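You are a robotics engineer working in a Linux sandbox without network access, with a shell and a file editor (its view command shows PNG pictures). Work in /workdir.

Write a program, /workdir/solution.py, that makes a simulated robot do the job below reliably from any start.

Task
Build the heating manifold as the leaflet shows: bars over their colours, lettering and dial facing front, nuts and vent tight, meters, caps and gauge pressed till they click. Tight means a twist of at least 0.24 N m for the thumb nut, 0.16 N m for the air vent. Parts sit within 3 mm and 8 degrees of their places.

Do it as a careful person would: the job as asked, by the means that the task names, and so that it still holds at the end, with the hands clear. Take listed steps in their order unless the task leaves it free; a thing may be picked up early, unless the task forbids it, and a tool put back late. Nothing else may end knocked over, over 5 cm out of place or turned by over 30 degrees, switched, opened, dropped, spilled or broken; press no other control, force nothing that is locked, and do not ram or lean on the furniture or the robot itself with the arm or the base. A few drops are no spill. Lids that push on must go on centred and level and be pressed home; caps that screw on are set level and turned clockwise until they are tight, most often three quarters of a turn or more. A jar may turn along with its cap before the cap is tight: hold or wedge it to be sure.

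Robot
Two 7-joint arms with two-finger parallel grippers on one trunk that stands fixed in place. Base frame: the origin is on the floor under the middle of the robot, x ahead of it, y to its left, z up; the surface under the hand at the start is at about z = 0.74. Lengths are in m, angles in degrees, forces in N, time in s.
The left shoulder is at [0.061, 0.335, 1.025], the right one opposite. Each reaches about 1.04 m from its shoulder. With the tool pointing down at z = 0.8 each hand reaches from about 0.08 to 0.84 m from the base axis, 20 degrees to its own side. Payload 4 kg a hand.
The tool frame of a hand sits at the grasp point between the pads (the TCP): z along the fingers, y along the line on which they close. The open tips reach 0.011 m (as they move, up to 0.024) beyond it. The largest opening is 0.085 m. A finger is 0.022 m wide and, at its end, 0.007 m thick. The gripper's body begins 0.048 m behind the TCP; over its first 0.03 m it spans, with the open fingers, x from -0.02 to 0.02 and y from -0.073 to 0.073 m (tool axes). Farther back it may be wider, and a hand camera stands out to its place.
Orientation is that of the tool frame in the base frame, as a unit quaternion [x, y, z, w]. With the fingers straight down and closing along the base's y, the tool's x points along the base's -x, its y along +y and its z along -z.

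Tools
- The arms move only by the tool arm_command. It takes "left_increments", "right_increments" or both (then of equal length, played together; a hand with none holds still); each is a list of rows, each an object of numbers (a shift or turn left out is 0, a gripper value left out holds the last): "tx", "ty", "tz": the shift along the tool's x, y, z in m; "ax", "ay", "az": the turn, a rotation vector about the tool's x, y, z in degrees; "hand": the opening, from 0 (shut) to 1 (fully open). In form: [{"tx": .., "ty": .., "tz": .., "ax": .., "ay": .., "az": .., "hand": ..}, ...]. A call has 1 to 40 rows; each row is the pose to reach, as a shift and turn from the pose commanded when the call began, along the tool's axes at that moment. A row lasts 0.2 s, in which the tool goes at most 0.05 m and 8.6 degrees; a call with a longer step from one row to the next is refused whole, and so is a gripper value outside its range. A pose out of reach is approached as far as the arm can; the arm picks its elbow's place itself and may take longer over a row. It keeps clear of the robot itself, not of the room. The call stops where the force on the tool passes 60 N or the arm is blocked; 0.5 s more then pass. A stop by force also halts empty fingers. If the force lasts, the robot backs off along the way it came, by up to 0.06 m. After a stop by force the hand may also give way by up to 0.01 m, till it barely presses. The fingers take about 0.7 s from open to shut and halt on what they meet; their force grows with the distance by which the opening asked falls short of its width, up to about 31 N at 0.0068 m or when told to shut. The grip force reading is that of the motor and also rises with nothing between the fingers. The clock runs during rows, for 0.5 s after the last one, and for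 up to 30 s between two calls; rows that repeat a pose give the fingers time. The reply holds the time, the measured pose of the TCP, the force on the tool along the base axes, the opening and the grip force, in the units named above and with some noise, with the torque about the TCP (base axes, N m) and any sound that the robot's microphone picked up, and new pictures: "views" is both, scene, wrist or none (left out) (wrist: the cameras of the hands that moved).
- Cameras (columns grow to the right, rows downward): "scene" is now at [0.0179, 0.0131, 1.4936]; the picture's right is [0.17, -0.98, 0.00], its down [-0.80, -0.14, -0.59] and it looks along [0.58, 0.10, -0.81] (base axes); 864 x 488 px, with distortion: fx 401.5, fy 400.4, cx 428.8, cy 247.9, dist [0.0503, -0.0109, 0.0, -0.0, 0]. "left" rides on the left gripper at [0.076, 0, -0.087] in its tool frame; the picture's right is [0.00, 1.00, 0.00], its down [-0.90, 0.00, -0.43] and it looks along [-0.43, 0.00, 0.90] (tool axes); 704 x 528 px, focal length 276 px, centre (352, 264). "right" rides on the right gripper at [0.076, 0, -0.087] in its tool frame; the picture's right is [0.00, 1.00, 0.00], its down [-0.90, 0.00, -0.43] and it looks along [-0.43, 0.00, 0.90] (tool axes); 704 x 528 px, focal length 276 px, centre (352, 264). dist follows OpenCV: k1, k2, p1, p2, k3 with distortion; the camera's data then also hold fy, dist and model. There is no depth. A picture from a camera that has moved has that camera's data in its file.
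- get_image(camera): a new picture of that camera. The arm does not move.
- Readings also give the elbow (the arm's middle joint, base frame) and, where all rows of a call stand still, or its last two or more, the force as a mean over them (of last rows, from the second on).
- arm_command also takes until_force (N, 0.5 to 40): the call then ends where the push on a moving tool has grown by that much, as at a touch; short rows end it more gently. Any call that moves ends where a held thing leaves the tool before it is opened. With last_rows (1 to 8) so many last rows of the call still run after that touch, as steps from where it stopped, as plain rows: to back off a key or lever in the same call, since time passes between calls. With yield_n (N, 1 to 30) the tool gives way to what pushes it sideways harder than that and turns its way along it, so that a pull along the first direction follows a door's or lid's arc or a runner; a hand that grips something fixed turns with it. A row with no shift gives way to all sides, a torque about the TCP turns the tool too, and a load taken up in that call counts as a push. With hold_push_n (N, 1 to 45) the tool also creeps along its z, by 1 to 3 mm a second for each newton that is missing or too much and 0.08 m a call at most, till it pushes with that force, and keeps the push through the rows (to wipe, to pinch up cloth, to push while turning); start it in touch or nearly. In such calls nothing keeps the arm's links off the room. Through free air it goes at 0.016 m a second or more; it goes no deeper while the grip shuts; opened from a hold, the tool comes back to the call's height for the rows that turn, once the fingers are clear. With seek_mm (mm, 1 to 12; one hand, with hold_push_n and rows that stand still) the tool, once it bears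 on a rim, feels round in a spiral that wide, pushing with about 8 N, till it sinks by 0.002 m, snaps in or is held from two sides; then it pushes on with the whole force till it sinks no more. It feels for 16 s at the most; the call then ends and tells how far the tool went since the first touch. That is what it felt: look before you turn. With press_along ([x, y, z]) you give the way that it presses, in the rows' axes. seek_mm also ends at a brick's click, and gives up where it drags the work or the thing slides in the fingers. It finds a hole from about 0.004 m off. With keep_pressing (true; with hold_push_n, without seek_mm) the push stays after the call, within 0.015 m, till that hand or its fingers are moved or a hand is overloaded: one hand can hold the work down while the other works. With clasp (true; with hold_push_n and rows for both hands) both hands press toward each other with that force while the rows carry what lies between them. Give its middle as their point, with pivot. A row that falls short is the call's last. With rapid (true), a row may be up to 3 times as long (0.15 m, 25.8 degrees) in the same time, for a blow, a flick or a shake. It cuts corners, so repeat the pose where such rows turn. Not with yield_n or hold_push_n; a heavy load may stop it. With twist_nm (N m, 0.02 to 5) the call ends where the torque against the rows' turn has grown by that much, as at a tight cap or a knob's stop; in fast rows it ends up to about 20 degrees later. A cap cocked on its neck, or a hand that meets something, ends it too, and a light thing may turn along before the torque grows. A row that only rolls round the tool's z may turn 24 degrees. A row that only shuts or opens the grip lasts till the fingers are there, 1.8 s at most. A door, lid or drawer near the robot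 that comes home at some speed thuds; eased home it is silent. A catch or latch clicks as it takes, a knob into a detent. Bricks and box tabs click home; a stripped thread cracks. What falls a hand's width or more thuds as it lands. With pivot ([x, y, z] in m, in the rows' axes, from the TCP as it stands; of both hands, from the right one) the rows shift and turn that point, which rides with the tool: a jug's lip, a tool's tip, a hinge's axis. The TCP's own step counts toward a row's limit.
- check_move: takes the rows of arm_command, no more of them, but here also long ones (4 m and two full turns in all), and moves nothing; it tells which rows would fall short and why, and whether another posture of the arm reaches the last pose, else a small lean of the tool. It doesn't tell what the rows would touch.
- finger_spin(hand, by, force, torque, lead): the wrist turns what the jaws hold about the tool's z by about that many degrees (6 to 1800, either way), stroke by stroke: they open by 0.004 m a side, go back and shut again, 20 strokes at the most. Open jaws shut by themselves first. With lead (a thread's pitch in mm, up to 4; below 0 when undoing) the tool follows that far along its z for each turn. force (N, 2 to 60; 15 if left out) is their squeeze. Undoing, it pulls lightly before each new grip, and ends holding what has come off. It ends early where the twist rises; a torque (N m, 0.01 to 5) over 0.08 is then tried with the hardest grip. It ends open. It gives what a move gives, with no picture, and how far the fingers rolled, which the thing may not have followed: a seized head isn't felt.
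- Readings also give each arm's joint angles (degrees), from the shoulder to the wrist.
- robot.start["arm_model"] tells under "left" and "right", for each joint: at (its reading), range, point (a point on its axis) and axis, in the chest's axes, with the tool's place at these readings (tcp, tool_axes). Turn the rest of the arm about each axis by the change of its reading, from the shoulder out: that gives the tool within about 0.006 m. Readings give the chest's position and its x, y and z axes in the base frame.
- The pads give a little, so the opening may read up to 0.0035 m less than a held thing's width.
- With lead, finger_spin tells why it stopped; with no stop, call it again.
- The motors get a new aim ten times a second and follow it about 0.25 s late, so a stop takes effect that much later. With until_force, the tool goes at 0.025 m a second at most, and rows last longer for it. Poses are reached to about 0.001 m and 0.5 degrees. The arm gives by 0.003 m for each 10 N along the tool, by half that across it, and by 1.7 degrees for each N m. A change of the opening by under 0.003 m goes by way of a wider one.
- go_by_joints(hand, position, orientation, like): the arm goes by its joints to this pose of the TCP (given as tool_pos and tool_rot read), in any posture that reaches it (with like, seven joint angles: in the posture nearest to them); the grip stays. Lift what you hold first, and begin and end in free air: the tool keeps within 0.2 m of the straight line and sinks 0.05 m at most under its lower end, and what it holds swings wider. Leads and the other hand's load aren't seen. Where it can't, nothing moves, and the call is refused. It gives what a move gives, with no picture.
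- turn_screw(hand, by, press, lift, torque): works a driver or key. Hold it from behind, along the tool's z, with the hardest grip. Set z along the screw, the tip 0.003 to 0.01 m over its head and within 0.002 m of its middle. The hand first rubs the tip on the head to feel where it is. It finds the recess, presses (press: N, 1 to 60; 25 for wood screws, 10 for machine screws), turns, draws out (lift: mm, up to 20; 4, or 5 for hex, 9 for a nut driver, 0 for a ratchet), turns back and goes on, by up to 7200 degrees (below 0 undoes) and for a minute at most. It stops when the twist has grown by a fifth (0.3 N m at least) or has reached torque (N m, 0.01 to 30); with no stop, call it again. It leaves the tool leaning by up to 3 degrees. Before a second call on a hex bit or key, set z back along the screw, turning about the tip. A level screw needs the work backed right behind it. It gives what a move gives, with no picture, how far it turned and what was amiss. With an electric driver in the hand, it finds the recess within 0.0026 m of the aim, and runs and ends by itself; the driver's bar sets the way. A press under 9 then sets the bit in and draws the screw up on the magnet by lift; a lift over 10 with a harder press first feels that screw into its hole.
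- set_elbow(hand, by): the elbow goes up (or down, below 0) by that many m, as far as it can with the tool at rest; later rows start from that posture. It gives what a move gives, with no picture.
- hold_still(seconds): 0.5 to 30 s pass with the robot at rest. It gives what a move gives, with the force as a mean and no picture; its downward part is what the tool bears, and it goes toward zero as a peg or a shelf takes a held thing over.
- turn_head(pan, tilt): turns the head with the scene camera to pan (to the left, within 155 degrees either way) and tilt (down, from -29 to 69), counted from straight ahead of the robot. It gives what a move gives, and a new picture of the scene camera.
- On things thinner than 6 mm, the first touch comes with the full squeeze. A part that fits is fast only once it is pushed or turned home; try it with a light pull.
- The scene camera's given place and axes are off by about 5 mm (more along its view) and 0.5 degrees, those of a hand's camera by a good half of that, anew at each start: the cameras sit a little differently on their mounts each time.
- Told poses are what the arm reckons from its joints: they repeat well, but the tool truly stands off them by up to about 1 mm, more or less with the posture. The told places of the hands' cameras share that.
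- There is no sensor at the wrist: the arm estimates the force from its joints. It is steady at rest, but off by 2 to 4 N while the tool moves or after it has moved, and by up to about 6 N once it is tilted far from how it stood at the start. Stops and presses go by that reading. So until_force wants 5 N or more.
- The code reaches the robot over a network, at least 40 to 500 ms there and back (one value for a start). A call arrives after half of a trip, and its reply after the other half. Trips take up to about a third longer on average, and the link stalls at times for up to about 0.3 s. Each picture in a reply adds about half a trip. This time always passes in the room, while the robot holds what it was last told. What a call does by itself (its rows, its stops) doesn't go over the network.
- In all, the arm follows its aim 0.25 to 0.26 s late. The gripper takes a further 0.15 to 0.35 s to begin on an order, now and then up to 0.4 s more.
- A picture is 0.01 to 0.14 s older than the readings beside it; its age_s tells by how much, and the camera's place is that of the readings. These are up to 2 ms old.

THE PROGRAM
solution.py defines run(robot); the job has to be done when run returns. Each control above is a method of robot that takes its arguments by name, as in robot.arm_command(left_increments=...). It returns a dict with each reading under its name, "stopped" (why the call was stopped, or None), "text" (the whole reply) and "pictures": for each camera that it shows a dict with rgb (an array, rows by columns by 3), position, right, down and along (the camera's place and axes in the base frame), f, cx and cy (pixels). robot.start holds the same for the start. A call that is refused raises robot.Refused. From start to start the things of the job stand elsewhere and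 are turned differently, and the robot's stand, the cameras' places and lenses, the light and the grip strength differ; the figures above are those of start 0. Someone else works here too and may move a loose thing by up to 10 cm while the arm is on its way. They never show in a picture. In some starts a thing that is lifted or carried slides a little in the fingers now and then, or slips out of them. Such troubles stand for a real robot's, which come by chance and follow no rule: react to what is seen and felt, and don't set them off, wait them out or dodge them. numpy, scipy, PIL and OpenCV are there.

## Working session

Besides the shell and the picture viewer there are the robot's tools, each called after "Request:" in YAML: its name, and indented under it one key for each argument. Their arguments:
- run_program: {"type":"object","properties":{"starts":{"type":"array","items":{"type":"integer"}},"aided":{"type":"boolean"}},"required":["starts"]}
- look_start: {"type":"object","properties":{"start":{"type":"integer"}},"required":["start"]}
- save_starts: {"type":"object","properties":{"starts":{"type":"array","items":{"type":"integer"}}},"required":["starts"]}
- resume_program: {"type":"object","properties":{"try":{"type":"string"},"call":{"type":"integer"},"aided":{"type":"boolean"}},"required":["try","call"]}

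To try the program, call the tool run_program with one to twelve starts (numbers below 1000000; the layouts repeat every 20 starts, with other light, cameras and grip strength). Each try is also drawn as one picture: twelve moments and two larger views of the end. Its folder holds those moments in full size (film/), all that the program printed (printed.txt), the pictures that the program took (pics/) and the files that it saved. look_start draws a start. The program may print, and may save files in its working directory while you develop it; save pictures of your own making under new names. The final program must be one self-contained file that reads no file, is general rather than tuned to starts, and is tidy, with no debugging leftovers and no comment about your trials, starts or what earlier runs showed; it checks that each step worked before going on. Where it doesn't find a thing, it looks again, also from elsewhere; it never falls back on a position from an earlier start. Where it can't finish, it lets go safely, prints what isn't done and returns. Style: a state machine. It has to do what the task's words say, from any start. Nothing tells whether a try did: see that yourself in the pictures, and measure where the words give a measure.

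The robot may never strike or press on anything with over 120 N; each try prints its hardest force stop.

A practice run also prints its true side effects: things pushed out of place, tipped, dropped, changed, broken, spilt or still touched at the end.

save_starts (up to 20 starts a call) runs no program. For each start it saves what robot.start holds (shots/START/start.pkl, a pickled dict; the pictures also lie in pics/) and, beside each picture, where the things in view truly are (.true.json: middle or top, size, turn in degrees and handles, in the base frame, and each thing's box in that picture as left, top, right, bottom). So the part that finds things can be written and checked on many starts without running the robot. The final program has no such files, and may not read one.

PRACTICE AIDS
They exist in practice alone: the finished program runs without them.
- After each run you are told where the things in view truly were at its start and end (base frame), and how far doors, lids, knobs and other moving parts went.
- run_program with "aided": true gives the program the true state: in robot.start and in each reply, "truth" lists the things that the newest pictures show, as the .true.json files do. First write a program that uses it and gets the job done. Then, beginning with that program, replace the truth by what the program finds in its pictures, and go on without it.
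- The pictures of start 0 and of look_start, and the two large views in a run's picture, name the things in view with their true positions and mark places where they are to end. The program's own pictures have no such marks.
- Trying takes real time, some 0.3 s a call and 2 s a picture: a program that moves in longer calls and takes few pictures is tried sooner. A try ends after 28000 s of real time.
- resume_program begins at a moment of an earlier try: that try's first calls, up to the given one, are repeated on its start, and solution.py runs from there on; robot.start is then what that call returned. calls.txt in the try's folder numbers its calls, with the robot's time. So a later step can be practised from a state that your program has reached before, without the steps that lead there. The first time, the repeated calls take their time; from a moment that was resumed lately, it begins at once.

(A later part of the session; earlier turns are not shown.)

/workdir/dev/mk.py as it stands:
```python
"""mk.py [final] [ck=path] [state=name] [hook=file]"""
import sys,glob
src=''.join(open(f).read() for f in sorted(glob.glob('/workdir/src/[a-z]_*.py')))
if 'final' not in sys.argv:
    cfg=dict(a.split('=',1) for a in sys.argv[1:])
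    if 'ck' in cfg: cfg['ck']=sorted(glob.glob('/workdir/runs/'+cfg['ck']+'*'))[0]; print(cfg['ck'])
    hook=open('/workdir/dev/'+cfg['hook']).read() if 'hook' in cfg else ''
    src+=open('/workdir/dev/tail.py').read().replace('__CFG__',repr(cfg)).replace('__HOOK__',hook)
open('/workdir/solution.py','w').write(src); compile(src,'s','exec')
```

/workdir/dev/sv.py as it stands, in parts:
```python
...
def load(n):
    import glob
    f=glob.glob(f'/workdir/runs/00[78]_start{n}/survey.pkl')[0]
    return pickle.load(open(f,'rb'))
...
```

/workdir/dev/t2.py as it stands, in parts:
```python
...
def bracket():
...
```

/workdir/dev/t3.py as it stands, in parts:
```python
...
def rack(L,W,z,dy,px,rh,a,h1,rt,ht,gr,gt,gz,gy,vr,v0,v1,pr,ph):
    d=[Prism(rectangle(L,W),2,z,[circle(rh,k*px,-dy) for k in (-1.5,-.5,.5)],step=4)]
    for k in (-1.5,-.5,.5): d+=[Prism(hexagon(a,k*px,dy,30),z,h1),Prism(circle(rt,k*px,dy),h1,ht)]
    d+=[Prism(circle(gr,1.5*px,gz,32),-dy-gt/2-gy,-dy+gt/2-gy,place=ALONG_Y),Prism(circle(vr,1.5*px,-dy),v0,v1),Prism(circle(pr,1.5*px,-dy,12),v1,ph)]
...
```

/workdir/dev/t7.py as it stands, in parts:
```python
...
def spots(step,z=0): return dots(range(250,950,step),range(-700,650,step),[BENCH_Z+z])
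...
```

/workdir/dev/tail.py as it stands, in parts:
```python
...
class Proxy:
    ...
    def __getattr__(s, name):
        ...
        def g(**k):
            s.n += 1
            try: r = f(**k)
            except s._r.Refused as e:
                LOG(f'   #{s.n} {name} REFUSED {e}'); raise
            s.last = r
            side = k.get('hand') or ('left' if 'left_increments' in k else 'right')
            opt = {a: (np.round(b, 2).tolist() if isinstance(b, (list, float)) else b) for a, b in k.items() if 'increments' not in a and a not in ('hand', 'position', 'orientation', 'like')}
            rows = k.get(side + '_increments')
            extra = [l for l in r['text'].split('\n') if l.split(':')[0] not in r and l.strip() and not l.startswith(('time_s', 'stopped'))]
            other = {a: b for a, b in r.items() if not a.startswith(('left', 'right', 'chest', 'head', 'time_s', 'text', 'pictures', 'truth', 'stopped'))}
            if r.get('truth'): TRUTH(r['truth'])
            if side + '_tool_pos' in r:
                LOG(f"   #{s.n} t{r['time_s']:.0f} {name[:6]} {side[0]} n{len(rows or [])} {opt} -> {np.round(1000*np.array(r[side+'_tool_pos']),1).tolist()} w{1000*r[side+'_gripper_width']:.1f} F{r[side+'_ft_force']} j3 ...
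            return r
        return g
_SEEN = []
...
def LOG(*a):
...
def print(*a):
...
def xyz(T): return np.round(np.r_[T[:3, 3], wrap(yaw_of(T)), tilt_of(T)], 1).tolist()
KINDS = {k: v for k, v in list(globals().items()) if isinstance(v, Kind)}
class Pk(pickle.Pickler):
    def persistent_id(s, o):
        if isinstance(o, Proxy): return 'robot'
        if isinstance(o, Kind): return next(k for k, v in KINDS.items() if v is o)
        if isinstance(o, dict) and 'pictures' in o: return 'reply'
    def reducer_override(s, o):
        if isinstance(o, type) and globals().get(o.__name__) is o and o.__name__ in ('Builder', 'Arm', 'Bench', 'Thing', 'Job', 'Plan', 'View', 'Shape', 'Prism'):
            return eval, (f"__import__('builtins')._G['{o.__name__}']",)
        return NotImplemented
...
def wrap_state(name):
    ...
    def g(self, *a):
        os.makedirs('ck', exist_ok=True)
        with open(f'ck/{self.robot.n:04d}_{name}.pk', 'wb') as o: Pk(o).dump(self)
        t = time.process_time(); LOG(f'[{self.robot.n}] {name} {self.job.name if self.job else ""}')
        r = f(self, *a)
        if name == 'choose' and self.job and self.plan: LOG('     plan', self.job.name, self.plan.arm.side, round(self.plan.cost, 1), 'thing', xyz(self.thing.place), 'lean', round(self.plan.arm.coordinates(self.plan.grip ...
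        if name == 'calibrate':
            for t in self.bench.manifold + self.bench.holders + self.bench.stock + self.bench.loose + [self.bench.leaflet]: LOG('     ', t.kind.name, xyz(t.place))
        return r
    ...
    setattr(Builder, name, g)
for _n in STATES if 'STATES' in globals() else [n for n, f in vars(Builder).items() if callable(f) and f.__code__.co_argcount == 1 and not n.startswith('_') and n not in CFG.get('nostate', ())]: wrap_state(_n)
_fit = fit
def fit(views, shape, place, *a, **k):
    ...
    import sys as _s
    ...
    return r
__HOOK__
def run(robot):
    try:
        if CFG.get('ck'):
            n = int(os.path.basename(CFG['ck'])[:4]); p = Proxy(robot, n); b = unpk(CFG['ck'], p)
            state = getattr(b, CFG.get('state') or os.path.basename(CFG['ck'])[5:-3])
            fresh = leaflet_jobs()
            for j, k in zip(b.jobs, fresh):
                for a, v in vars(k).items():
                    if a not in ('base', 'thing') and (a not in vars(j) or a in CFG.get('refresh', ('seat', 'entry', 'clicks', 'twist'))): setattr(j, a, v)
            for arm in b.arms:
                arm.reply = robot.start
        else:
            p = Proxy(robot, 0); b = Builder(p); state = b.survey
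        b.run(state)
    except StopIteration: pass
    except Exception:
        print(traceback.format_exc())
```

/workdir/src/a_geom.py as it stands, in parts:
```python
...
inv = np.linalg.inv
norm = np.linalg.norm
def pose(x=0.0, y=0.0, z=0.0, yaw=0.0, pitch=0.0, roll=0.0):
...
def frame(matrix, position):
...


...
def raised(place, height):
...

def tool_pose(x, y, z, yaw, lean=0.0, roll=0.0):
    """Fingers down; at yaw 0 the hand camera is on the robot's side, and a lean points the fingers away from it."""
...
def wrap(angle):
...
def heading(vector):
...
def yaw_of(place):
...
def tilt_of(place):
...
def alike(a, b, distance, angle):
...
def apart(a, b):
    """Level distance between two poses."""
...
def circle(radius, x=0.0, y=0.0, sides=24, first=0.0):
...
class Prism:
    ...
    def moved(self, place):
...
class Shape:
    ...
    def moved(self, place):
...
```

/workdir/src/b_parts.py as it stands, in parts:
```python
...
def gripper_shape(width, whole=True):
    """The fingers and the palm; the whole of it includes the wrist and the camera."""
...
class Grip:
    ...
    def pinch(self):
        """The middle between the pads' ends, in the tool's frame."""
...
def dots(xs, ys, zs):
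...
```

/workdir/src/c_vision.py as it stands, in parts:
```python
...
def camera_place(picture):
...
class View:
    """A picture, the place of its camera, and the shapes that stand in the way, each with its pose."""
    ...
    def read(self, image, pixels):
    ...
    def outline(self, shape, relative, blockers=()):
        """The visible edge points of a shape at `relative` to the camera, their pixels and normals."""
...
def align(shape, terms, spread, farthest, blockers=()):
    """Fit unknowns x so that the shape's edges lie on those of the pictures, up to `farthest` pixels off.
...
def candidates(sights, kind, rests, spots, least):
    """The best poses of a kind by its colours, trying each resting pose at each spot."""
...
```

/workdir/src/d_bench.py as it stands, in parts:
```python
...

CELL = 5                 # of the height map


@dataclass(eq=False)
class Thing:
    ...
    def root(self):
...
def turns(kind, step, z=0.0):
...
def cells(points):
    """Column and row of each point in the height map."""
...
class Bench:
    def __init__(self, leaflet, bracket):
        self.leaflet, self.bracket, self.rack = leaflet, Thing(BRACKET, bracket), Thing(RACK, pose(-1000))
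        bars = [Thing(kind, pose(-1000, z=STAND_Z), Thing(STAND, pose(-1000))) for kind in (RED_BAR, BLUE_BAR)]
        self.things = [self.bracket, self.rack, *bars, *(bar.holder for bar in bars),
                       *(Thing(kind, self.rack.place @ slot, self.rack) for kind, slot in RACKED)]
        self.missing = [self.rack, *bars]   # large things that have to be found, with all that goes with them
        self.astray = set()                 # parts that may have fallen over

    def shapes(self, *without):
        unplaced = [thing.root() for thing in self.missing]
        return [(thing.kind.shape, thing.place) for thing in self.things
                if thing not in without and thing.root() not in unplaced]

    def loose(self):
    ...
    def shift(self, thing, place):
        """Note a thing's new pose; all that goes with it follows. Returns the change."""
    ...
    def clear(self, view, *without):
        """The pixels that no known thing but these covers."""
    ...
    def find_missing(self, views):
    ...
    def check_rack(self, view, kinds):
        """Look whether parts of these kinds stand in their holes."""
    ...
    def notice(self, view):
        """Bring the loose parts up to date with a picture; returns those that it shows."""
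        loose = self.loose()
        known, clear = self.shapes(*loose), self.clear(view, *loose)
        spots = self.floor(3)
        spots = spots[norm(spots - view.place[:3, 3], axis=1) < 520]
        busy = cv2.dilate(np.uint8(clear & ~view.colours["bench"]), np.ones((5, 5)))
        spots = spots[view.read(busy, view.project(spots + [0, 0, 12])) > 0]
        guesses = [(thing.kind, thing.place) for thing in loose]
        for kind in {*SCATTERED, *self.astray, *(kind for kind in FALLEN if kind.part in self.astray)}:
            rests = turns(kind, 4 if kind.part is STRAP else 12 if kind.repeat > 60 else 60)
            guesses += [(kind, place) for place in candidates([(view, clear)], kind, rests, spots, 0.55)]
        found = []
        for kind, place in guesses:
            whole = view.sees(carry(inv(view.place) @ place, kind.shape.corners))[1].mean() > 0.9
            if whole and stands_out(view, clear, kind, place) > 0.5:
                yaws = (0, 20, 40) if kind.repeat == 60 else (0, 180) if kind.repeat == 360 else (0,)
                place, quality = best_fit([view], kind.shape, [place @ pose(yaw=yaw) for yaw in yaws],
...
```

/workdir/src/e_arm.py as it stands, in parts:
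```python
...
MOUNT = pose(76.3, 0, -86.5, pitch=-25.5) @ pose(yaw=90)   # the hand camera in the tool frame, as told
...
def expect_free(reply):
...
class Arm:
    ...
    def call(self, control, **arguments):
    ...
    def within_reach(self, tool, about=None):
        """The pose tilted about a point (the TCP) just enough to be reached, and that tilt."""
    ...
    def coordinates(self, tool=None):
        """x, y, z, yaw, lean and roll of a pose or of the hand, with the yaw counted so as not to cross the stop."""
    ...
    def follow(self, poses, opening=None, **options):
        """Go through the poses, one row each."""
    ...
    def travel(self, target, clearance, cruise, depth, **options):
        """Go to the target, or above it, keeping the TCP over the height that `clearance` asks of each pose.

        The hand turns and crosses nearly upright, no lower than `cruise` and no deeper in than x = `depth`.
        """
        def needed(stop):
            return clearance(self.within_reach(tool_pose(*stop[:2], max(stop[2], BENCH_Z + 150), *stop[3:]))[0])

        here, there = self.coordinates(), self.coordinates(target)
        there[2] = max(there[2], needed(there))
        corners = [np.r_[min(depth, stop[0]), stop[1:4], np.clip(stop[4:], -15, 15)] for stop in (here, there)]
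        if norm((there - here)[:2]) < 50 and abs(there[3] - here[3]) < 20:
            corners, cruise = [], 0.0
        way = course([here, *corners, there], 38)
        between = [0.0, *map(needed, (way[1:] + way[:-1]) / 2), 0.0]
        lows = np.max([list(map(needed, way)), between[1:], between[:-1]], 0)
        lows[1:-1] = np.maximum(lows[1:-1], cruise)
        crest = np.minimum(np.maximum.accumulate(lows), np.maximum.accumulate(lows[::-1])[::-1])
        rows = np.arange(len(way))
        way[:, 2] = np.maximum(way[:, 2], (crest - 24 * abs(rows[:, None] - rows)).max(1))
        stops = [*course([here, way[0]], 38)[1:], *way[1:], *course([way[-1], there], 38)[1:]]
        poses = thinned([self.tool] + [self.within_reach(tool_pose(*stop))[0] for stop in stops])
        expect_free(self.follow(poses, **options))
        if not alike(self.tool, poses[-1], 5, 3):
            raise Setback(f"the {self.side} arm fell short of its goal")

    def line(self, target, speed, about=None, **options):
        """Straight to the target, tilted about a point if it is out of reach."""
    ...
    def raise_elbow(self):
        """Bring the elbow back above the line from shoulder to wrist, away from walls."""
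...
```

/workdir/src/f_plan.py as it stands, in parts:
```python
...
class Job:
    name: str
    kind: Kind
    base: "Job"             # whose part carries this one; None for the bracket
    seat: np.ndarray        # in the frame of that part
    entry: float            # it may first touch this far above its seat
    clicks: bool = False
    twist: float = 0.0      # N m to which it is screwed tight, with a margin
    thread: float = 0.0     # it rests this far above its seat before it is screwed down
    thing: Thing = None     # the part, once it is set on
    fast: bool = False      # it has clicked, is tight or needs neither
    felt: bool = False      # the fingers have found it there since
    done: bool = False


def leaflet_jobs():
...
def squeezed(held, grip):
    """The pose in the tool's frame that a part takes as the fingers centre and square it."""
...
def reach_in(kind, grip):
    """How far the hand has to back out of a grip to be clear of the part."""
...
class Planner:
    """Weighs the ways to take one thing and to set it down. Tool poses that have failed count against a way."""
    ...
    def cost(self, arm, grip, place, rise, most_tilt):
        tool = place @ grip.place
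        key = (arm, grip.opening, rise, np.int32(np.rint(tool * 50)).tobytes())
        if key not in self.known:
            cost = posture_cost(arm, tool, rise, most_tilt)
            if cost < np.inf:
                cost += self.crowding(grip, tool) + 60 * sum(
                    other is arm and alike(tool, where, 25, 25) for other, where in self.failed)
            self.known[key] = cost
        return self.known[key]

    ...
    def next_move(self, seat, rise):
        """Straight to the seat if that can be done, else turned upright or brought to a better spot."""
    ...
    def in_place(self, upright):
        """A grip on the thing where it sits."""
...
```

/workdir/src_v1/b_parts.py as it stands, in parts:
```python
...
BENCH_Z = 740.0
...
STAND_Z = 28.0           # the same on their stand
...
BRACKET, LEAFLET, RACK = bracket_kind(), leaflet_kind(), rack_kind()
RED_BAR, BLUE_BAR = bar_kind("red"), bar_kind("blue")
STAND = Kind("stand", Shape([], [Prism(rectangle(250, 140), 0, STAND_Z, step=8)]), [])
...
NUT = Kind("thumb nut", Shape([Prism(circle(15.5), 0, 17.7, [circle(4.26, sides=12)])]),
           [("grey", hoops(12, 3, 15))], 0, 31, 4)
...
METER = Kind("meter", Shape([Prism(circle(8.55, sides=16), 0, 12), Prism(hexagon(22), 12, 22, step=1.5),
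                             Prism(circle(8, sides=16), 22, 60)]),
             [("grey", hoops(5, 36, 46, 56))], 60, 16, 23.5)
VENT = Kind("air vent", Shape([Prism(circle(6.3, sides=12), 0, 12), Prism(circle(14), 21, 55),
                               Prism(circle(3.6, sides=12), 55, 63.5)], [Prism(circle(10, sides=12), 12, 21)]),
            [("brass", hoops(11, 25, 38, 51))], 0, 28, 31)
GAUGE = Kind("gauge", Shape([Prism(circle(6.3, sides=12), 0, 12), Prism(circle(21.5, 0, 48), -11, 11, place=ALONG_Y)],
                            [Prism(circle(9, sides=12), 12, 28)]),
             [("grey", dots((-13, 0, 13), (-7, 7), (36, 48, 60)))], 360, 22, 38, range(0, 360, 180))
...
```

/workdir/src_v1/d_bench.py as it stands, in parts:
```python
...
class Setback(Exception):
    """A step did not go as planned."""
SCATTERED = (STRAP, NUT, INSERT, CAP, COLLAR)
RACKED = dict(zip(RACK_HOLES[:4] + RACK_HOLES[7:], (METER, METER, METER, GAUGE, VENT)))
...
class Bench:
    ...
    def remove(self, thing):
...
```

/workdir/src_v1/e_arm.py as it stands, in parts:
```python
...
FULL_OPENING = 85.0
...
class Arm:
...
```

```bash
cd /workdir && python3 - <<'EOF'
s=open('src/d_bench.py').read()
s=s.replace('''CELL = 5                 # of the height map
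''','''CELL = 5                 # of the height map
NOWHERE = pose(2000)     # stands for the pose of what has not been seen yet
''')
s=s.replace('''    def __init__(self, leaflet, bracket):
        self.leaflet, self.bracket, self.rack = leaflet, Thing(BRACKET, bracket), Thing(RACK, pose(-1000))
        bars = [Thing(kind, pose(-1000, z=STAND_Z), Thing(STAND, pose(-1000))) for kind in (RED_BAR, BLUE_BAR)]
        self.things = [self.bracket, self.rack, *bars, *(bar.holder for bar in bars),
                       *(Thing(kind, self.rack.place @ slot, self.rack) for kind, slot in RACKED)]
''','''    def __init__(self):
        self.leaflet, self.bracket, self.rack = NOWHERE, Thing(BRACKET, NOWHERE), Thing(RACK, NOWHERE)
        bars = [Thing(kind, raised(NOWHERE, STAND_Z), Thing(STAND, NOWHERE)) for kind in (RED_BAR, BLUE_BAR)]
        self.things = [self.bracket, self.rack, *bars, *(bar.holder for bar in bars),
                       *(Thing(kind, NOWHERE @ slot, self.rack) for kind, slot in RACKED)]
''')
s=s.replace('''    def shapes(self, *without):
        unplaced = [thing.root() for thing in self.missing]
        return [(thing.kind.shape, thing.place) for thing in self.things
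                if thing not in without and thing.root() not in unplaced]
''','''    def located(self):
        unplaced = [thing.root() for thing in self.missing]
        return [thing for thing in self.things if thing.root() not in unplaced]

    def shapes(self, *without):
        return [(thing.kind.shape, thing.place) for thing in self.located() if thing not in without]
''')
open('src/d_bench.py','w').write(s)
s=open('src/f_plan.py').read()
s=s.replace("key = (arm, grip.opening, rise, np","key = (arm, grip.opening, rise, most_tilt, np")
open('src/f_plan.py','w').write(s)
EOF
cat > src/g_machine.py <<'EOF'
# ----------------------------------------------------------------------------
# The state machine. Each state is a method that returns the next one.
# ----------------------------------------------------------------------------

MOST_TRIES = 12          # setbacks and extra moves in one job
PITCH = 1.25             # of the threads


class Builder:
    def __init__(self, robot):
        self.robot = robot
        self.arms = [Arm(robot, side) for side in ("left", "right")]
        self.bench, self.jobs = Bench(), leaflet_jobs()
        self.arm, self.job, self.plan = self.arms[0], None, None
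        self.calibrated = False
        self.held = None        # the pose of the carried part in the tool's frame
        self.inside = False     # the fingers are at a part
        self.spots = None       # where a search has yet to look
        self.clues = []         # where it begins
        self.failed = []        # arms and tool poses at which this job has met a setback
        self.tries = 0

    def run(self, state):
        while state:
            try:
                state = state()
            except Setback as setback:
                print(f"{self.job.name if self.job else 'survey'}: {setback}")
                self.tries += 1
                state = self.recover if self.tries < MOST_TRIES + 3 else self.finish

    # -- getting to know the bench

    def survey(self):
        """Find the leaflet and the bracket with the head camera."""
        for arm in self.arms:
            self.park(arm)
        for pan, tilt in ((0, 52), (15, 45), (-15, 58)):
            picture = self.arm.call("turn_head", pan=pan, tilt=tilt)["pictures"]["scene"]
            view = View(picture, camera_place(picture), [(gripper_shape(FULL_OPENING), arm.tool) for arm in self.arms])
            sights, area = [(view, view.clear())], (range(200, 1000, 6), range(-750, 750, 6), [BENCH_Z])
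            leaflets = candidates(sights, LEAFLET, [pose()], dots(*area), 0.7)
            brackets = candidates(sights, BRACKET, turns(BRACKET, 5), dots(*area), 0.65)
            if leaflets and brackets:
                self.bench.leaflet, self.bench.bracket.place = leaflets[0], brackets[0]
                return self.calibrate
        raise Setback("the bracket or the leaflet is not in sight")

    def calibrate(self):
        """Look round with each hand, and learn from the bracket just where its camera sits."""
        bench, overviews, all_views = self.bench, [], []
        for arm in self.arms[::-1]:
            self.use(arm)
            tools = [bench.leaflet @ tool_pose(x, arm.sign * 320, 300, 180, lean) for x, lean in ((-400, 0), (-150, -8))]
            middle = bench.bracket.place[:3, 3]
            for winding, lean, aside in ((180, -20, 20), (110, 20, 0), (50, 0, 0), (260, 15, 0)):
                tools.append(tool_pose(*middle, heading(middle - arm.shoulder) + winding, lean) @ pose(aside, 0, -185))
            views = [self.picture(tool) for tool in tools]
            nearby = candidates([(view, view.clear()) for view in views[2:]], BRACKET,
                                [bench.bracket.place @ pose(yaw=yaw) for yaw in np.arange(-6, 6.1, 1.5)],
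                                dots(range(-42, 43, 3), range(-42, 43, 3), [0]), 0.6)
            if not nearby:
                raise Setback("the bracket is not where it was seen")
            terms = [(view, lambda x, view=view: inv(view.place @ pose(*x[:6])) @ nearby[0] @ pose(*x[6:]))
                     for view in views]
            x, quality = align(BRACKET.shape, terms, (3, 3, 4, 0.15, 0.15, 0.15, 10, 10, 3, 2), 20)
            if quality < 0.5:
                raise Setback(f"the {arm.side} camera could not be set true")
            bench.bracket.place = raised(nearby[0] @ pose(*x[6:]), -x[8])
            arm.mount = arm.mount @ pose(*x[:6])
            arm.datum[2] += x[8]
            arm.read(arm.reply)
            for view in views:
                view.place = raised(view.place @ pose(*x[:6]), -x[8])
            overviews.append(views[1])
            all_views = views[2:] + all_views + views[:2]
        leaflets = candidates([(view, view.clear()) for view in overviews], LEAFLET, [bench.leaflet],
                              dots(range(-44, 45, 2), range(-44, 45, 2), [0]), 0.6)
        if leaflets:
            bench.leaflet = fit(overviews, LEAFLET.shape, leaflets[0], (5, 5), 5)[0]
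        bench.find_missing(overviews)
        for view in all_views:
            bench.notice(view)
        self.calibrated = True
        return self.choose

    def search(self):
        """Look at the next spot for what is lacking."""
        spot, winding = self.spots.pop(0)
        self.use(self.arms[0 if spot[1] > 0 else 1])
        x, y = max(spot[0], 380), spot[1]
        outward = np.array([x, y]) - self.arm.shoulder[:2]
        view = self.picture(tool_pose(x, y, BENCH_Z + 160, heading(outward) + winding, -15 * (norm(outward) > 420)))
        self.bench.find_missing([view])
        self.bench.check_rack(view, self.lacking())
        self.bench.notice(view)
        return self.choose

    # -- one part after the other

    def choose(self):
        """Decide what comes next."""
        bench = self.bench
        self.job, self.plan = next((job for job in self.jobs if not job.done), None), None
        if not self.job or self.tries >= MOST_TRIES:
            return self.finish
        if not self.calibrated:
            return self.survey
        if not bench.missing and not self.lacking():
            self.spots, self.clues = None, []
        elif self.spots is None:
            self.spots = self.search_spots()
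        if self.spots:
            return self.search
        bench.missing = [thing for thing in bench.missing if apart(thing.place, NOWHERE) < 1]
        if self.job.thing:
            return self.inspect
        taken = [job.thing for job in self.jobs]
        things = [thing for thing in bench.located() if thing.kind.part is self.job.kind and thing not in taken]
        for thing in sorted(things, key=lambda thing: (not thing.kind.righting, apart(thing.place, self.seat_of(self.job)))):
            self.plan = self.plan_move(thing, self.arms)
            if self.plan:
                return self.approach
        self.tries += 3
        self.spots = self.search_spots()
        raise Setback(f"no {self.job.kind.name} " + ("can be taken hold of" if things else "is in sight"))

    def approach(self):
        """Go over the part and see just where it is."""
        bench, plan, thing = self.bench, self.plan, self.plan.thing
        self.use(plan.arm)
        for extra in (0, 50):
            view = self.picture(raised(self.hover(plan), extra))
            if thing.holder:
                place = bench.match(view, thing, (3, 3, 0), 4)
                if place is not None:
                    thing.place = place
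                    break
            else:
                shown = [other for other in bench.notice(view)
                         if other.kind is thing.kind and apart(other.place, thing.place) < 15]
                if shown:
                    thing = shown[0]
                    break
                if thing not in bench.things:
                    return self.miss(thing)
        else:
            return self.miss(thing)
        self.plan = self.plan_move(thing, [self.arm])
        if not self.plan:
            raise Setback(f"the {thing.kind.name} is out of this hand's reach")
        return self.grasp

    def grasp(self):
        arm, plan = self.arm, self.plan
        self.enter()
        self.held = squeezed(inv(arm.tool) @ plan.thing.place, plan.grip)
        self.bench.things.remove(plan.thing)
        expect_free(arm.line(raised(arm.tool, 22), 8))
        self.tries += bool(plan.result)
        return self.set_down if plan.result else self.carry

    def carry(self):
        """Bring the part over its seat, and see how it and the manifold lie."""
        job, plan, bench = self.job, self.plan, self.bench
        base = job.base.thing if job.base else bench.bracket
        for extra, reach in ((22, 4), (50, 10)):
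            view = self.picture(raised(plan.goal @ inv(self.held), job.entry + extra))
            self.follow_slide(view)
            hiding = bench.shapes(base) + [(job.kind.shape, self.arm.tool @ self.held)]
            place, quality = fit([view], base.kind.shape, base.place, (reach / 2, reach / 2, 1, reach / 8), reach, hiding)
            if quality > 0.45:
                plan.goal = bench.shift(base, place) @ plan.goal
                return self.seat
        self.miss_manifold()
        raise Setback("the manifold is not where it was")

    def seat(self):
        arm, job, plan = self.arm, self.job, self.plan
        arm.clicked = False
        if not self.lower(job.entry):
            expect_free(arm.line(raised(arm.tool, job.entry), 8))
            self.tries += 1
            if self.tries % 3:
                return self.carry
            self.miss_manifold()
            raise Setback("it does not go on")
        self.held = None
        self.set_on(Thing(job.kind, plan.goal))
        return self.press if job.clicks else self.release

    def press(self):
        """Push the part home, harder at each further try."""
        if not self.arm.clicked:
            self.arm.line(raised(self.arm.tool, -9), 1.5, until_force=min(18 + 8 * self.job.felt + 2 * self.tries, 38))
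        return self.release

    def tighten(self):
        arm, job = self.arm, self.job
        rolled, stops = 0.0, 0
        for _ in range(7):
            reply = arm.call("finger_spin", hand=arm.side, by=1800, force=20, torque=job.twist, lead=PITCH)
            if "torque asked for" not in (reply["stopped"] or ""):
                expect_free(reply)
            rolled += reply.get("fingers rolled", 0)
            stops = stops + 1 if reply["stopped"] else 0
            if stops and (stops > 1 or rolled * PITCH / 360 > 0.8 * job.thread):
                job.fast, job.thing.place = True, self.seat_of(job)
                return self.release
        raise Setback("it does not get tight")

    def release(self):
        self.withdraw()
        self.job.fast |= self.job.clicks and self.arm.clicked
        return self.inspect

    def inspect(self):
        """Look at the part on its seat. Where a doubt remains, or it isn't fast yet, the fingers go back to it."""
        job, bench = self.job, self.bench
        seen = None
        for view in self.views_of(job.thing):
            place = bench.match(view, job.thing, (2, 2, 3), 4)
            if place is not None:
                seen = place
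                if apart(place, job.thing.place) < 2.6 and abs(place - job.thing.place)[2, 3] < 3.5:
                    job.felt = True
                    break
        else:
            if seen is not None and not job.clicks and not job.twist and self.tries < 4:
                job.thing.place, job.thing = seen, None
                raise Setback("it does not sit as it should")
        if not job.fast or not job.felt:
            return self.regrip
        job.done, self.tries, self.failed = True, 0, []
        return self.choose

    def regrip(self):
        """Take hold of the part where it sits: to screw it down, to try it with a light pull or to feel that it is there."""
        job = self.job
        self.plan = Planner(self.bench, self.arms, job.thing, self.failed).in_place(upright=bool(job.twist))
        if not self.plan:
            raise Setback("no hand can get at it")
        self.use(self.plan.arm)
        arm = self.arm
        place = self.bench.match(self.picture(self.hover(self.plan)), job.thing, (2, 2, 0), 4)
        if place is not None:
            job.thing.place = place
        try:
            self.enter()
        except Setback:
            if place is None:
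                self.miss(job.thing)
                job.thing = None
            raise
        job.felt, arm.clicked = True, False
        if job.twist and not job.fast:
            return self.tighten
        if job.clicks and not job.fast:
            self.tries += 1
            job.fast = bool(arm.line(raised(arm.tool, 4), 0.8, until_force=6)["stopped"])
            return self.release if job.fast else self.press
        return self.release

    def set_down(self):
        """Stand the part on the bench, or put it back where it came from."""
        plan = self.plan
        entry = 13 if plan.result.holder else 5
        self.follow_slide(self.picture(raised(plan.goal @ inv(self.held), entry + 20)))
        if not self.lower(entry, beyond=2.0 if plan.result.holder else 0.3):
            raise Setback("it can't be set down")
        self.held = None
        self.bench.things.append(plan.result)
        self.withdraw()
        return self.choose

    # -- when a step has gone wrong, and the end

    def recover(self):
        """Get the hand free, with the part put back if it still has it."""
        arm, plan, job = self.arm, self.plan, self.job
        if self.held is not None:
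            arm.grip(0)
            if abs(arm.width - plan.grip.width) < 4:
                self.failed.append((arm, plan.goal @ plan.grip.place))
                plan.goal, plan.result = plan.thing.place, plan.thing
                return self.set_down
            self.held = None
            self.bench.astray.add(job.kind)
            if not plan.result and apart(arm.tool, plan.goal) < 40:
                self.set_on(Thing(job.kind, plan.goal))
                self.clues += [arm.tool[:3, 3], plan.thing.place[:3, 3]]
            else:
                self.clues += list(np.linspace(plan.thing.place[:3, 3], arm.tool[:3, 3], 3))
                if plan.thing.kind in (RED_BAR, BLUE_BAR):
                    self.bench.things.append(plan.thing)
            self.spots, self.inside = None, False
        elif plan:
            self.failed.append((arm, plan.thing.place @ plan.grip.place))
        self.withdraw()
        return self.choose

    def finish(self):
        """Let go, move the hands clear and tell what isn't done."""
        try:
            if self.held is not None:
                self.arm.line(raised(self.arm.tool, BENCH_Z - self.arm.tool[2, 3]), 5, until_force=6)
                self.held = None
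            if self.inside:
                self.withdraw()
            for arm in self.arms:
                self.park(arm)
        except Setback as setback:
            print(f"The hands could not be parked: {setback}")
        undone = [job.name for job in self.jobs if not job.done]
        print("Not done: " + ", ".join(undone) if undone else "The manifold is built.")

    # -- bookkeeping

    def seat_of(self, job):
        return (job.base.thing if job.base else self.bench.bracket).place @ job.seat

    def plan_move(self, thing, arms):
        job = self.job
        return Planner(self.bench, arms, thing, self.failed).next_move(raised(self.seat_of(job), job.thread), job.entry)

    def set_on(self, thing):
        job = self.job
        job.thing, job.fast, job.felt = thing, not job.clicks and not job.twist, False
        thing.holder = self.bench.bracket
        self.bench.things.append(thing)

    def lacking(self):
        """The kinds of which fewer parts are known than the leaflet calls for."""
        wanted, known = [job.kind for job in self.jobs], [thing.kind.part for thing in self.bench.things]
        return {kind for kind in wanted if known.count(kind) < wanted.count(kind)}

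    def miss(self, thing):
        """Note that a part is not where it was."""
        bench = self.bench
        print(f"{self.job.name}: the {thing.kind.name} is not where it was")
        if thing.holder and thing.holder.kind is STAND:
            bench.missing.append(thing)
        elif thing in bench.things:
            bench.things.remove(thing)
            bench.missing += [bench.rack] * (thing.holder is bench.rack)
        bench.astray.add(thing.kind.part)
        self.tries += 1
        self.clues.insert(0, thing.place[:3, 3])
        self.spots = None
        return self.choose

    def miss_manifold(self):
        landmark = self.jobs[0].thing or self.bench.bracket
        self.bench.missing.append(landmark)
        self.clues, self.spots = [landmark.place[:3, 3]], None

    def search_spots(self):
        """Places to look at, each with the hand's winding: the clues, then the whole bench from two sides."""
        area = carry(self.bench.leaflet, dots((-400, -240, -100), (-500, -260, 0, 240, 460), [0]))
        area = sorted(area, key=lambda spot: norm(spot - (self.clues or [self.arm.tool[:3, 3]])[0]))
        return [(spot, winding) for spots, windings in ((self.clues, (180, 90)), (area, (180, 270)))
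                for winding in windings for spot in spots]

    # -- motions

    def use(self, arm):
        for other in self.arms:
            if other is not arm:
                self.park(other)
        self.arm = arm

    def park(self, arm):
        """Let an arm wait high at its own side."""
        if not arm.parked:
            self.arm, self.inside = arm, False
            self.travel(tool_pose(350, self.bench.leaflet[1, 3] + arm.sign * 400, BENCH_Z + 330, 180))
            if abs(arm.joints[2]) > 20:
                arm.raise_elbow()
            arm.parked = True

    def travel(self, target, **options):
        """Move the working arm clear of everything on the bench; a part is carried no higher than need be."""
        arm, bench, loaded = self.arm, self.bench, self.held is not None
        body = gripper_shape(round(arm.width)).skin
        body = np.vstack([body, carry(self.held, self.plan.thing.kind.shape.skin) if loaded
                          else gripper_shape(FULL_OPENING).skin])
        relief = cv2.dilate(bench.relief(), cv2.getStructuringElement(cv2.MORPH_ELLIPSE, (7, 7)))
        relief = np.maximum(relief, BENCH_Z + (145 if bench.missing else 38))

        def clearance(tool):
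            points = carry(tool, body)
            return tool[2, 3] + (relief[tuple(cells(points).T[::-1])] - points[:, 2]).max() + 12

        depth = bench.leaflet[0, 3] - 20 - 0.7 * self.plan.thing.kind.shape.radius * loaded if loaded \
            else bench.leaflet[0, 3] - 20
        arm.travel(target, clearance, 0.0 if loaded else BENCH_Z + 140, depth, **options)

    def picture(self, target):
        self.travel(target, views="wrist")
        return self.arm.view()

    def views_of(self, thing):
        """Pictures of a part on the manifold: the last one taken, if any, then two from other sides."""
        if self.arm.side in self.arm.reply.get("pictures", {}):
            yield self.arm.view()
        self.use(self.arms[0 if thing.place[1, 3] > 0 else 1])
        for winding in (110, 250):
            yaw = heading(thing.place[:3, 3] - self.arm.shoulder) + winding
            yield self.picture(tool_pose(*thing.place[:3, 3] + [0, 0, 90], yaw))

    @staticmethod
    def hover(plan):
        return plan.thing.place @ plan.grip.place @ pose(z=-reach_in(plan.thing.kind, plan.grip) - 20)

    def enter(self):
        """Put the fingers round the part and close them."""
        arm, plan = self.arm, self.plan
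        thing, grip = plan.thing, plan.grip
        higher = raised(thing.place @ grip.place, 15 * (thing is not self.job.thing))
        tool = raised(arm.within_reach(higher, (higher @ grip.pinch())[:3, 3])[0], -15 * (thing is not self.job.thing))
        if apart(arm.tool, self.hover(plan)) > 15 or not alike(arm.tool, self.hover(plan), 80, 12):
            self.travel(self.hover(plan))
        arm.grip(grip.opening)
        self.inside = True
        expect_free(arm.line(tool @ pose(z=-reach_in(thing.kind, grip)), 20))
        arm.line(tool, 5, until_force=12)
        if not alike(arm.tool, tool, 3.5, 5):
            raise Setback("the fingers met something")
        arm.grip(0)
        if abs(arm.width - grip.width) > 4:
            raise Setback(f"the grip is {arm.width:.1f} mm wide")

    def follow_slide(self, view):
        """Check that the part is still held, and see how far it has slid in the fingers."""
        arm, grip = self.arm, self.plan.grip
        if abs(arm.width - grip.width) > 4:
            raise Setback("the part has left the fingers")
        if view:
            start = arm.tool @ grip.pinch()
            shape = self.plan.thing.kind.shape.moved(inv(grip.pinch()) @ self.held)
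            place, quality = fit([view], shape, start, (2, 0.4, 2, 0, 2.5), 4)
            slide = inv(start) @ place
            if quality > 0.4 and (abs(slide[0, 3]) > 1.6 or abs(slide[2, 3]) > 2 or tilt_of(slide) > 3.5):
                self.held = grip.pinch() @ slide @ inv(grip.pinch()) @ self.held

    def lower(self, entry, beyond=2.0):
        """Let the part down to its goal, feeling for the way in if it meets a rim; tells whether it got there."""
        arm, goal = self.arm, self.plan.goal
        above, below = raised(goal, entry + 3), raised(goal, -beyond)
        expect_free(arm.line(above @ inv(self.held), 10, above[:3, 3]))
        arm.line(below @ inv(self.held), 2.5, goal[:3, 3], until_force=8)
        self.follow_slide(None)
        if (arm.tool @ self.held - goal)[2, 3] > 4.5 and entry > 5:
            arm.follow([arm.tool] * 5, hold_push_n=12, seek_mm=4, press_along=(-arm.tool[2, :3]).tolist(), views="wrist")
            self.follow_slide(arm.view())
        return (arm.tool @ self.held - goal)[2, 3] < 5.5

    def withdraw(self):
        """Let go, back out along the fingers, rise clear of everything and open wide for a picture."""
        arm, plan = self.arm, self.plan
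        if self.inside:
            arm.grip(max(plan.grip.opening, arm.width))
            arm.line(arm.tool @ pose(z=-reach_in(plan.thing.kind, plan.grip)), 8)
            self.inside = False
        self.travel(raised(arm.tool, 15))
        arm.grip(FULL_OPENING, views="wrist")
        if abs(arm.joints[2]) > 25:
            arm.call("set_elbow", hand=arm.side, by=0.3)


def run(robot):
    builder = Builder(robot)
    builder.run(builder.choose)
EOF
python3 - <<'EOF'
s=open('/workdir/dev/tail.py').read()
s=s.replace("KINDS = {k: v for k, v in list(globals().items()) if isinstance(v, Kind)}","KINDS = {v.name: v for v in list(globals().values()) + FALLEN if isinstance(v, Kind)}")
s=s.replace("return next(k for k, v in KINDS.items() if v is o)","return o.name")
s=s.replace("('Builder', 'Arm', 'Bench', 'Thing', 'Job', 'Plan', 'View', 'Shape', 'Prism')","('Builder', 'Arm', 'Bench', 'Thing', 'Job', 'Plan', 'View', 'Shape', 'Prism', 'Grip', 'Way')")
s=s.replace("""j3,7 {r[side+'_joint angles'][2]:.0f},{r[side+'_joint angles'][6]:.0f} {""","""j3,7 {r[side+'_joint angles'][2]:.0f},{r[side+'_joint angles'][6]:.0f} ey{1000*r[side+'_elbow'][1]:.0f} {""")
a=s.index("        if name == 'choose' and"); b=s.index("        return r\n    g.__name__")
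s=s[:a]+'''        if name in ('choose', 'approach', 'regrip') and self.job and self.plan and self.plan.arm:
            p = self.plan; c = p.arm.coordinates(p.thing.place @ p.grip.place)
            LOG('     plan', self.job.name, p.arm.side, p.thing.kind.name, xyz(p.thing.place), 'hand yaw %.0f lean %.0f' % (c[3], c[4]), 'RELAY ' + p.result.kind.name + str(xyz(p.result.place)) if p.result else '', 'cpu', round(time.process_time() - t, 1))
        if name in ('calibrate', 'search'):
            LOG('     ', 'lacking', [k.name for k in self.lacking()], 'missing', [t.kind.name for t in self.bench.missing], 'leaflet', xyz(self.bench.leaflet)[:2], 'datum', [round(a.datum[2], 1) for a in self.arms], 'cpu', round(time.process_time() - t, 1))
            for t in self.bench.things:
                if name == 'calibrate' or t.kind.part in self.bench.astray and not t.holder: LOG('     ', t.kind.name, xyz(t.place))
'''+s[b:]
a=s.index("for _n in STATES"); b=s.index("_fit = fit")
s=s[:a]+"for _n in 'survey calibrate search choose approach grasp carry seat press tighten release inspect regrip set_down recover finish'.split(): wrap_state(_n)\n"+s[b:]
s=s.replace("__HOOK__\n","""_match = Bench.match
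def match(self, view, thing, *a):
    r = _match(self, view, thing, *a)
    LOG('     match', thing.kind.name, None if r is None else xyz(inv(thing.place) @ r)[:4])
    return r
Bench.match = match
__HOOK__
""")
s=s.replace("state = b.survey","state = b.choose")
s=s.replace("CFG.get('refresh', ('seat', 'entry', 'clicks', 'twist'))","('seat', 'entry', 'clicks', 'twist', 'thread')")
open('/workdir/dev/tail.py','w').write(s)
EOF
python3 dev/mk.py && sed -n 1,12p dev/sv.py; sed -n 1,40p dev/t8.py | cut -c1-200
```

```text
import pickle,cv2,numpy as np,sys
def load(n):
    import glob
    f=glob.glob(f'/workdir/runs/00[78]_start{n}/survey.pkl')[0]
    return pickle.load(open(f,'rb'))
def grid(ims,cols,out):
    H=max(i.shape[0] for i in ims);W=max(i.shape[1] for i in ims)
    ims=[np.pad(i,((0,H-i.shape[0]),(0,W-i.shape[1]),(0,0))) for i in ims]
    while len(ims)%cols: ims.append(np.zeros_like(ims[0]))
    cv2.imwrite(out,np.vstack([np.hstack(ims[i:i+cols]) for i in range(0,len(ims),cols)]))
if __name__=='__main__':
    L=load(int(sys.argv[1]))
exec(open('/workdir/dev/lib.py').read())
NAMES={'thumb nut':NUT,'clamp strap':STRAP,'valve insert':INSERT,'blue valve cap':CAP,'red lock collar':COLLAR,'red manifold bar':RED_BAR,'blue manifold bar':BLUE_BAR}
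ims=[]
for n in map(int,sys.argv[1:]):
    L=load(n); t0=time.time(); mounts,b,f=pickle.load(open(f'dev/cal_{n}.pkl','rb'))
    TR=[(NAMES[t['name']],np.array(t['centre'])*1000,t['yaw']) for t in {(t['name'],tuple(t['centre'])):t for l in L for t in l[5]}.values() if t['name'] in NAMES]
    def err(k,p):
        c=[(norm(t[1][:2]-p[:2,3]),t) for t in TR if t[0] is k]
        if not c or min(c,key=lambda e:e[0])[0]>30: return '@%d,%d'%tuple(p[:2,3])
        d,t=min(c,key=lambda e:e[0]); a=(yaw_of(p)-t[2]+{STRAP:90,INSERT:30}.get(k,0)+k.repeat/2)%(k.repeat or 1e-9)-k.repeat/2
        return '%.1f'%d+('/%.0f'%a if k.repeat else '')
    V=[mkview(l,*mounts[l[1]]) for l in L if l[1]!='scene']; back=[v for v in V if v.tag=='back']
    C=candidates([(v,v.clear()) for v in back],LEAFLET,[f],dots(range(-40,41,2),range(-40,41,2),[0]),0.6)
    f,q=fit(back,LEAFLET.shape,C[0],(5,5,0,1))
    B=Bench(f,b); ok=B.find_stock(back); t1=time.time()
    for v in V[2:]+V[:2]+back: B.notice(v)
    print(n,ok,round(t1-t0,1),round(time.time()-t1,1),[err(t.kind,t.place) for t in B.stock[:2]],xyz(B.holders[0].place) if ok else '')
    print('    ',' | '.join(k.name+' '+' '.join(err(k,t.place) for t in B.loose if t.kind is k) for k in SCATTERED))
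    if len(ims)<4: ims+=[draw(v,B.shapes()+[(LEAFLET.shape,f)],1.3) for v in back]
grid_=__import__('sv').grid; grid_(ims,2,'dev/a.png')
```

```bash
cd /workdir && python3 - <<'EOF'
def sub(f,*pairs):
    s=open(f).read()
    for a,b in pairs:
        assert s.count(a)>=1,(f,a)
        s=s.replace(a,b)
    open(f,'w').write(s)
sub('src/g_machine.py',
('''        depth = bench.leaflet[0, 3] - 20 - 0.7 * self.plan.thing.kind.shape.radius * loaded if loaded \\
            else bench.leaflet[0, 3] - 20
''','''        depth = bench.leaflet[0, 3] - 20 - (0.7 * self.plan.thing.kind.shape.radius if loaded else 0)
'''),
('''        arm.grip(FULL_OPENING, views="wrist")
        if abs(arm.joints[2]) > 25:
            arm.call("set_elbow", hand=arm.side, by=0.3)
''','''        if abs(arm.joints[2]) > 25:
            arm.call("set_elbow", hand=arm.side, by=0.3)
        arm.grip(FULL_OPENING, views="wrist")
'''),
('job.felt','job.sure'),
('min(18 + 8 * self.job.sure + 2 * self.tries, 38)','min(18 + 8 * self.tries, 38)'),
('''    def enter(self):
        """Put the fingers round the part and close them."""''','''    def enter(self, rise):
        """Put the fingers round the part and close them, in a pose from which the hand can still rise."""'''),
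('''raised(thing.place @ grip.place, 15 * (thing is not self.job.thing))''','''raised(thing.place @ grip.place, rise)'''),
('''[0], -15 * (thing is not self.job.thing))''','''[0], -rise)'''),
('''        self.enter()
        self.held''','''        self.enter(15)
        self.held'''),
('''            self.enter()
''','''            self.enter(0)
'''),
('''    def follow_slide(self, view):
        """Check that the part is still held, and see how far it has slid in the fingers."""
        arm, grip = self.arm, self.plan.grip
        if abs(arm.width - grip.width) > 4:
            raise Setback("the part has left the fingers")
        if view:
            start = arm.tool @ grip.pinch()
            shape = self.plan.thing.kind.shape.moved(inv(grip.pinch()) @ self.held)
            place, quality = fit([view], shape, start, (2, 0.4, 2, 0, 2.5), 4)
            slide = inv(start) @ place
            if quality > 0.4 and (abs(slide[0, 3]) > 1.6 or abs(slide[2, 3]) > 2 or tilt_of(slide) > 3.5):
                self.held = grip.pinch() @ slide @ inv(grip.pinch()) @ self.held
''','''    def holds(self):
        return abs(self.arm.width - self.plan.grip.width) < 4

    def check_hold(self):
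        if not self.holds():
            raise Setback(f"the fingers are {self.arm.width:.0f} mm apart, and not on the part")

    def follow_slide(self, view):
        """See how far the part has slid in the fingers."""
        self.check_hold()
        pinch = self.plan.grip.pinch()
        shape = self.plan.thing.kind.shape.moved(inv(pinch) @ self.held)
        place, quality = fit([view], shape, self.arm.tool @ pinch, (2, 0.4, 2, 0, 2.5), 4)
        slide = inv(self.arm.tool @ pinch) @ place
        if quality > 0.4 and (abs(slide[0, 3]) > 1.6 or abs(slide[2, 3]) > 2 or tilt_of(slide) > 3.5):
            self.held = pinch @ slide @ inv(pinch) @ self.held
'''),
('self.follow_slide(None)','self.check_hold()'),
('''        if abs(arm.width - grip.width) > 4:
            raise Setback(f"the grip is {arm.width:.1f} mm wide")
''','''        self.check_hold()
'''),
('            if abs(arm.width - plan.grip.width) < 4:\n','            if self.holds():\n'))
sub('src/f_plan.py',('    felt: bool = False      # the fingers have found it there since','    sure: bool = False      # it has been seen or felt there since'))
sub('src/e_arm.py',('''        if norm((there - here)[:2]) < 50 and abs(there[3] - here[3]) < 20:
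            corners, cruise = [], 0.0
''','''        if norm((there - here)[:2]) < 50 and abs(wrap(there[3] - here[3])) < 20:
            corners, cruise, there[3] = [], 0.0, here[3] + wrap(there[3] - here[3])
'''))
sub('src/d_bench.py',('''        for kind in {*SCATTERED, *self.astray, *(kind for kind in FALLEN if kind.part in self.astray)}:''',
'''        for kind in (*SCATTERED, *(kind for kind in (METER, VENT, GAUGE, *FALLEN) if kind.part in self.astray)):'''))
EOF
cat > dev/lib.py <<'EOF'
import glob,pickle,sys,time,json,re,os,builtins
exec(''.join(open(f).read() for f in sorted(glob.glob('/workdir/src/[a-z]_*.py'))))
sys.path.insert(0,'/workdir/dev')
from sv import load,grid as sheet
np.set_printoptions(suppress=True,precision=2,linewidth=170)
builtins._G=globals()
KINDS={v.name:v for v in list(globals().values())+FALLEN if isinstance(v,Kind)}
def mkview(l,mount=None,tint=None,block=()):
    tag,side,p,tool,w,truth=l
    if side=='scene': v=View(p,camera_place(p),block)
    else:
        t=frame((camera_place(p)@inv(MOUNT))[:3,:3],tool[:3,3])
        v=View(p,t@(MOUNT if mount is None else mount),[(gripper_shape(round(w),False),t)],tint); v.tool=t
    v.rgb=np.ascontiguousarray(p['rgb']); v.tag=tag; v.side=side
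    return v
def xyz(T): return np.r_[T[:3,3],wrap(yaw_of(T))]
def draw(view,items,scale=2,crop=None,blockers=()):
    im=cv2.resize(view.rgb[:,:,::-1],None,fx=scale,fy=scale,interpolation=cv2.INTER_CUBIC).copy(); U=[]
    for shape,place in items:
        if not shape.drawn: continue
        _,uv,_=view.outline(shape,inv(view.place)@place,blockers); U.append(uv)
        for u in (uv+0.5)*scale-0.5: cv2.circle(im,tuple(np.round(u*16).astype(int)),10,(0,255,0),-1,cv2.LINE_AA,4)
    if crop is not None and sum(map(len,U)):
        U=np.vstack(U); lo=np.maximum((U.min(0)-crop)*scale,0).astype(int); hi=((U.max(0)+crop)*scale).astype(int); im=im[lo[1]:hi[1],lo[0]:hi[0]]
    return im
def records(): return pickle.load(open('/workdir/dev/ds.pk','rb'))
def rview(r):
    p=json.load(open(r['file'][:-3]+'json')); p['rgb']=cv2.imread(r['file'])[:,:,::-1].copy()
    t=frame((camera_place(p)@inv(MOUNT))[:3,:3],r['pos'])
    v=View(p,t@r['mount'],[(gripper_shape(round(r['width']),False),t)],r['tint']); v.tool=t; v.rgb=p['rgb']; return v
def rbench(r):
    b=Bench(); b.missing=[]; b.leaflet=r['leaflet']; T=lambda g,h=None:[Thing(globals()[n],p.copy(),h) for n,p in r[g] if n!='STAND']
    b.bracket.place=r['manifold'][0][1]; b.things=[b.bracket]+T('manifold',b.bracket)[1:]+T('holders')+T('stock',b.rack)+T('loose'); return b
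class _U(pickle.Unpickler):
    def persistent_load(s,i): return None if i in('robot','reply') else KINDS[i]
def ck(run,call):
    """builder at the last checkpoint at or before a call"""
    fs=sorted((f for f in glob.glob(f'/workdir/runs/{run}/ck/*.pk') if int(os.path.basename(f)[:4])<=call),key=lambda f:(os.path.basename(f)[:4],os.path.getmtime(f)))
    return _U(open(fs[-1],'rb')).load()
def pics(run):
    """call -> (file, side, told position, width)"""
    d='/workdir/runs/'+run; fs=[f for f in sorted(glob.glob(d+'/pics/*.png')) if 'scene' not in f and not os.path.basename(f).startswith('000')]
    out={}
    for l in open(d+'/log.txt'):
        m=re.search(r"#(\d+) t\d+ arm_co (\w).*'views'.*-> (\[.*?\]) w([\d.]+)",l)
        if m: out[int(m[1])]=(fs[len(out)],m[2],eval(m[3]),float(m[4]))
    return out
def pview(run,call,b=None):
    f,side,pos,w=pics(run)[call]; b=b or ck(run,call-1); arm=b.arms[side=='r']
    v=rview(dict(file=f,pos=np.array(pos)-arm.datum,mount=arm.mount,width=w,tint=arm.bench_tint)); return v,b
EOF
cat > dev/t10.py <<'EOF'
exec(open('/workdir/dev/lib.py').read())
import collections
R=[r for r in records() if r['state']=='approach' and r['thing'][0] in('STRAP','NUT','INSERT','CAP','COLLAR')]
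bad=0;E=collections.defaultdict(list);t0=time.time()
for r in R:
    v=rview(r); b=rbench(r); pl=r['thing'][1]; kind=globals()[r['thing'][0]]
    if len(sys.argv)>1: b.astray=set(SCATTERED)|{METER,VENT}
    n=len(b.loose()); old=[(t.kind,t.place) for t in b.loose()]
    F=b.notice(v); f=[t for t in F if t.kind is kind and apart(t.place,pl)<15]
    odd=[(t.kind.name,xyz(t.place)[:2]) for t in F if not any(k is t.kind and apart(p,t.place)<15 for k,p in old)]
    if not f or odd or len(b.loose())!=n: print(r['run'],r['call'],kind.name,len(f),odd,len(b.loose())-n)
    if f: E[kind.name].append(apart(f[0].place,r['after']))
print({k:(len(e),np.round(np.sort(e)[-3:],1)) for k,e in E.items()},(time.time()-t0)/len(R))
EOF
python3 dev/t10.py; python3 dev/t10.py x
```

```text
012_start4 46 strap 0 [] 0
{'strap': (16, array([ 1. ,  1.2, 19.7])), 'thumb nut': (14, array([0.5, 0.7, 0.7])), 'insert': (15, array([0.5, 1.6, 1.9])), 'cap': (7, array([0.1, 0.1, 0.6])), 'collar': (3, array([0.1, 0.2, 0.2]))} 0.29290718265942167
012_start11 55 strap 1 [('thumb nut on its side', array([419.28, 360.81]))] 1
012_start3 54 strap 1 [('thumb nut on its side', array([410.32, 356.88]))] 1
012_start4 46 strap 0 [('thumb nut on its side', array([490.94, 177.9 ]))] 0
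012_start5 44 strap 1 [('thumb nut on its side', array([492.4 , 171.07])), ('thumb nut on its side', array([498.25, 329.42]))] 2
012_start5 55 strap 1 [('thumb nut on its side', array([369.8 , 110.67]))] 1
012_start6 45 strap 1 [('thumb nut on its side', array([475.91, 270.65]))] 1
012_start7 43 strap 1 [('thumb nut on its side', array([473.15, 328.34]))] 1
012_start8 44 strap 1 [('thumb nut on its side', array([509.36, 297.63]))] 1
{'strap': (16, array([ 1. ,  1.2, 19.7])), 'thumb nut': (14, array([0.5, 0.7, 0.7])), 'insert': (15, array([0.5, 1.6, 1.9])), 'cap': (7, array([0.1, 0.1, 0.6])), 'collar': (3, array([0.1, 0.2, 0.2]))} 1.1351619916302818
```

```bash
cd /workdir && cat > dev/t13.py <<'EOF'
exec(open('/workdir/dev/lib.py').read())
ims=[]
for r in records():
    if (r['run'],r['call']) in [('012_start4',46),('012_start5',44),('012_start11',55),('012_start6',45)]:
        v=rview(r); b=rbench(r); b.astray={NUT}; F=b.notice(v)
        ims.append(draw(v,[(t.kind.shape,t.place) for t in b.loose()],1))
sheet(ims,2,'pics/m.png')
EOF
python3 dev/t13.py
```

```text
(no output)
```

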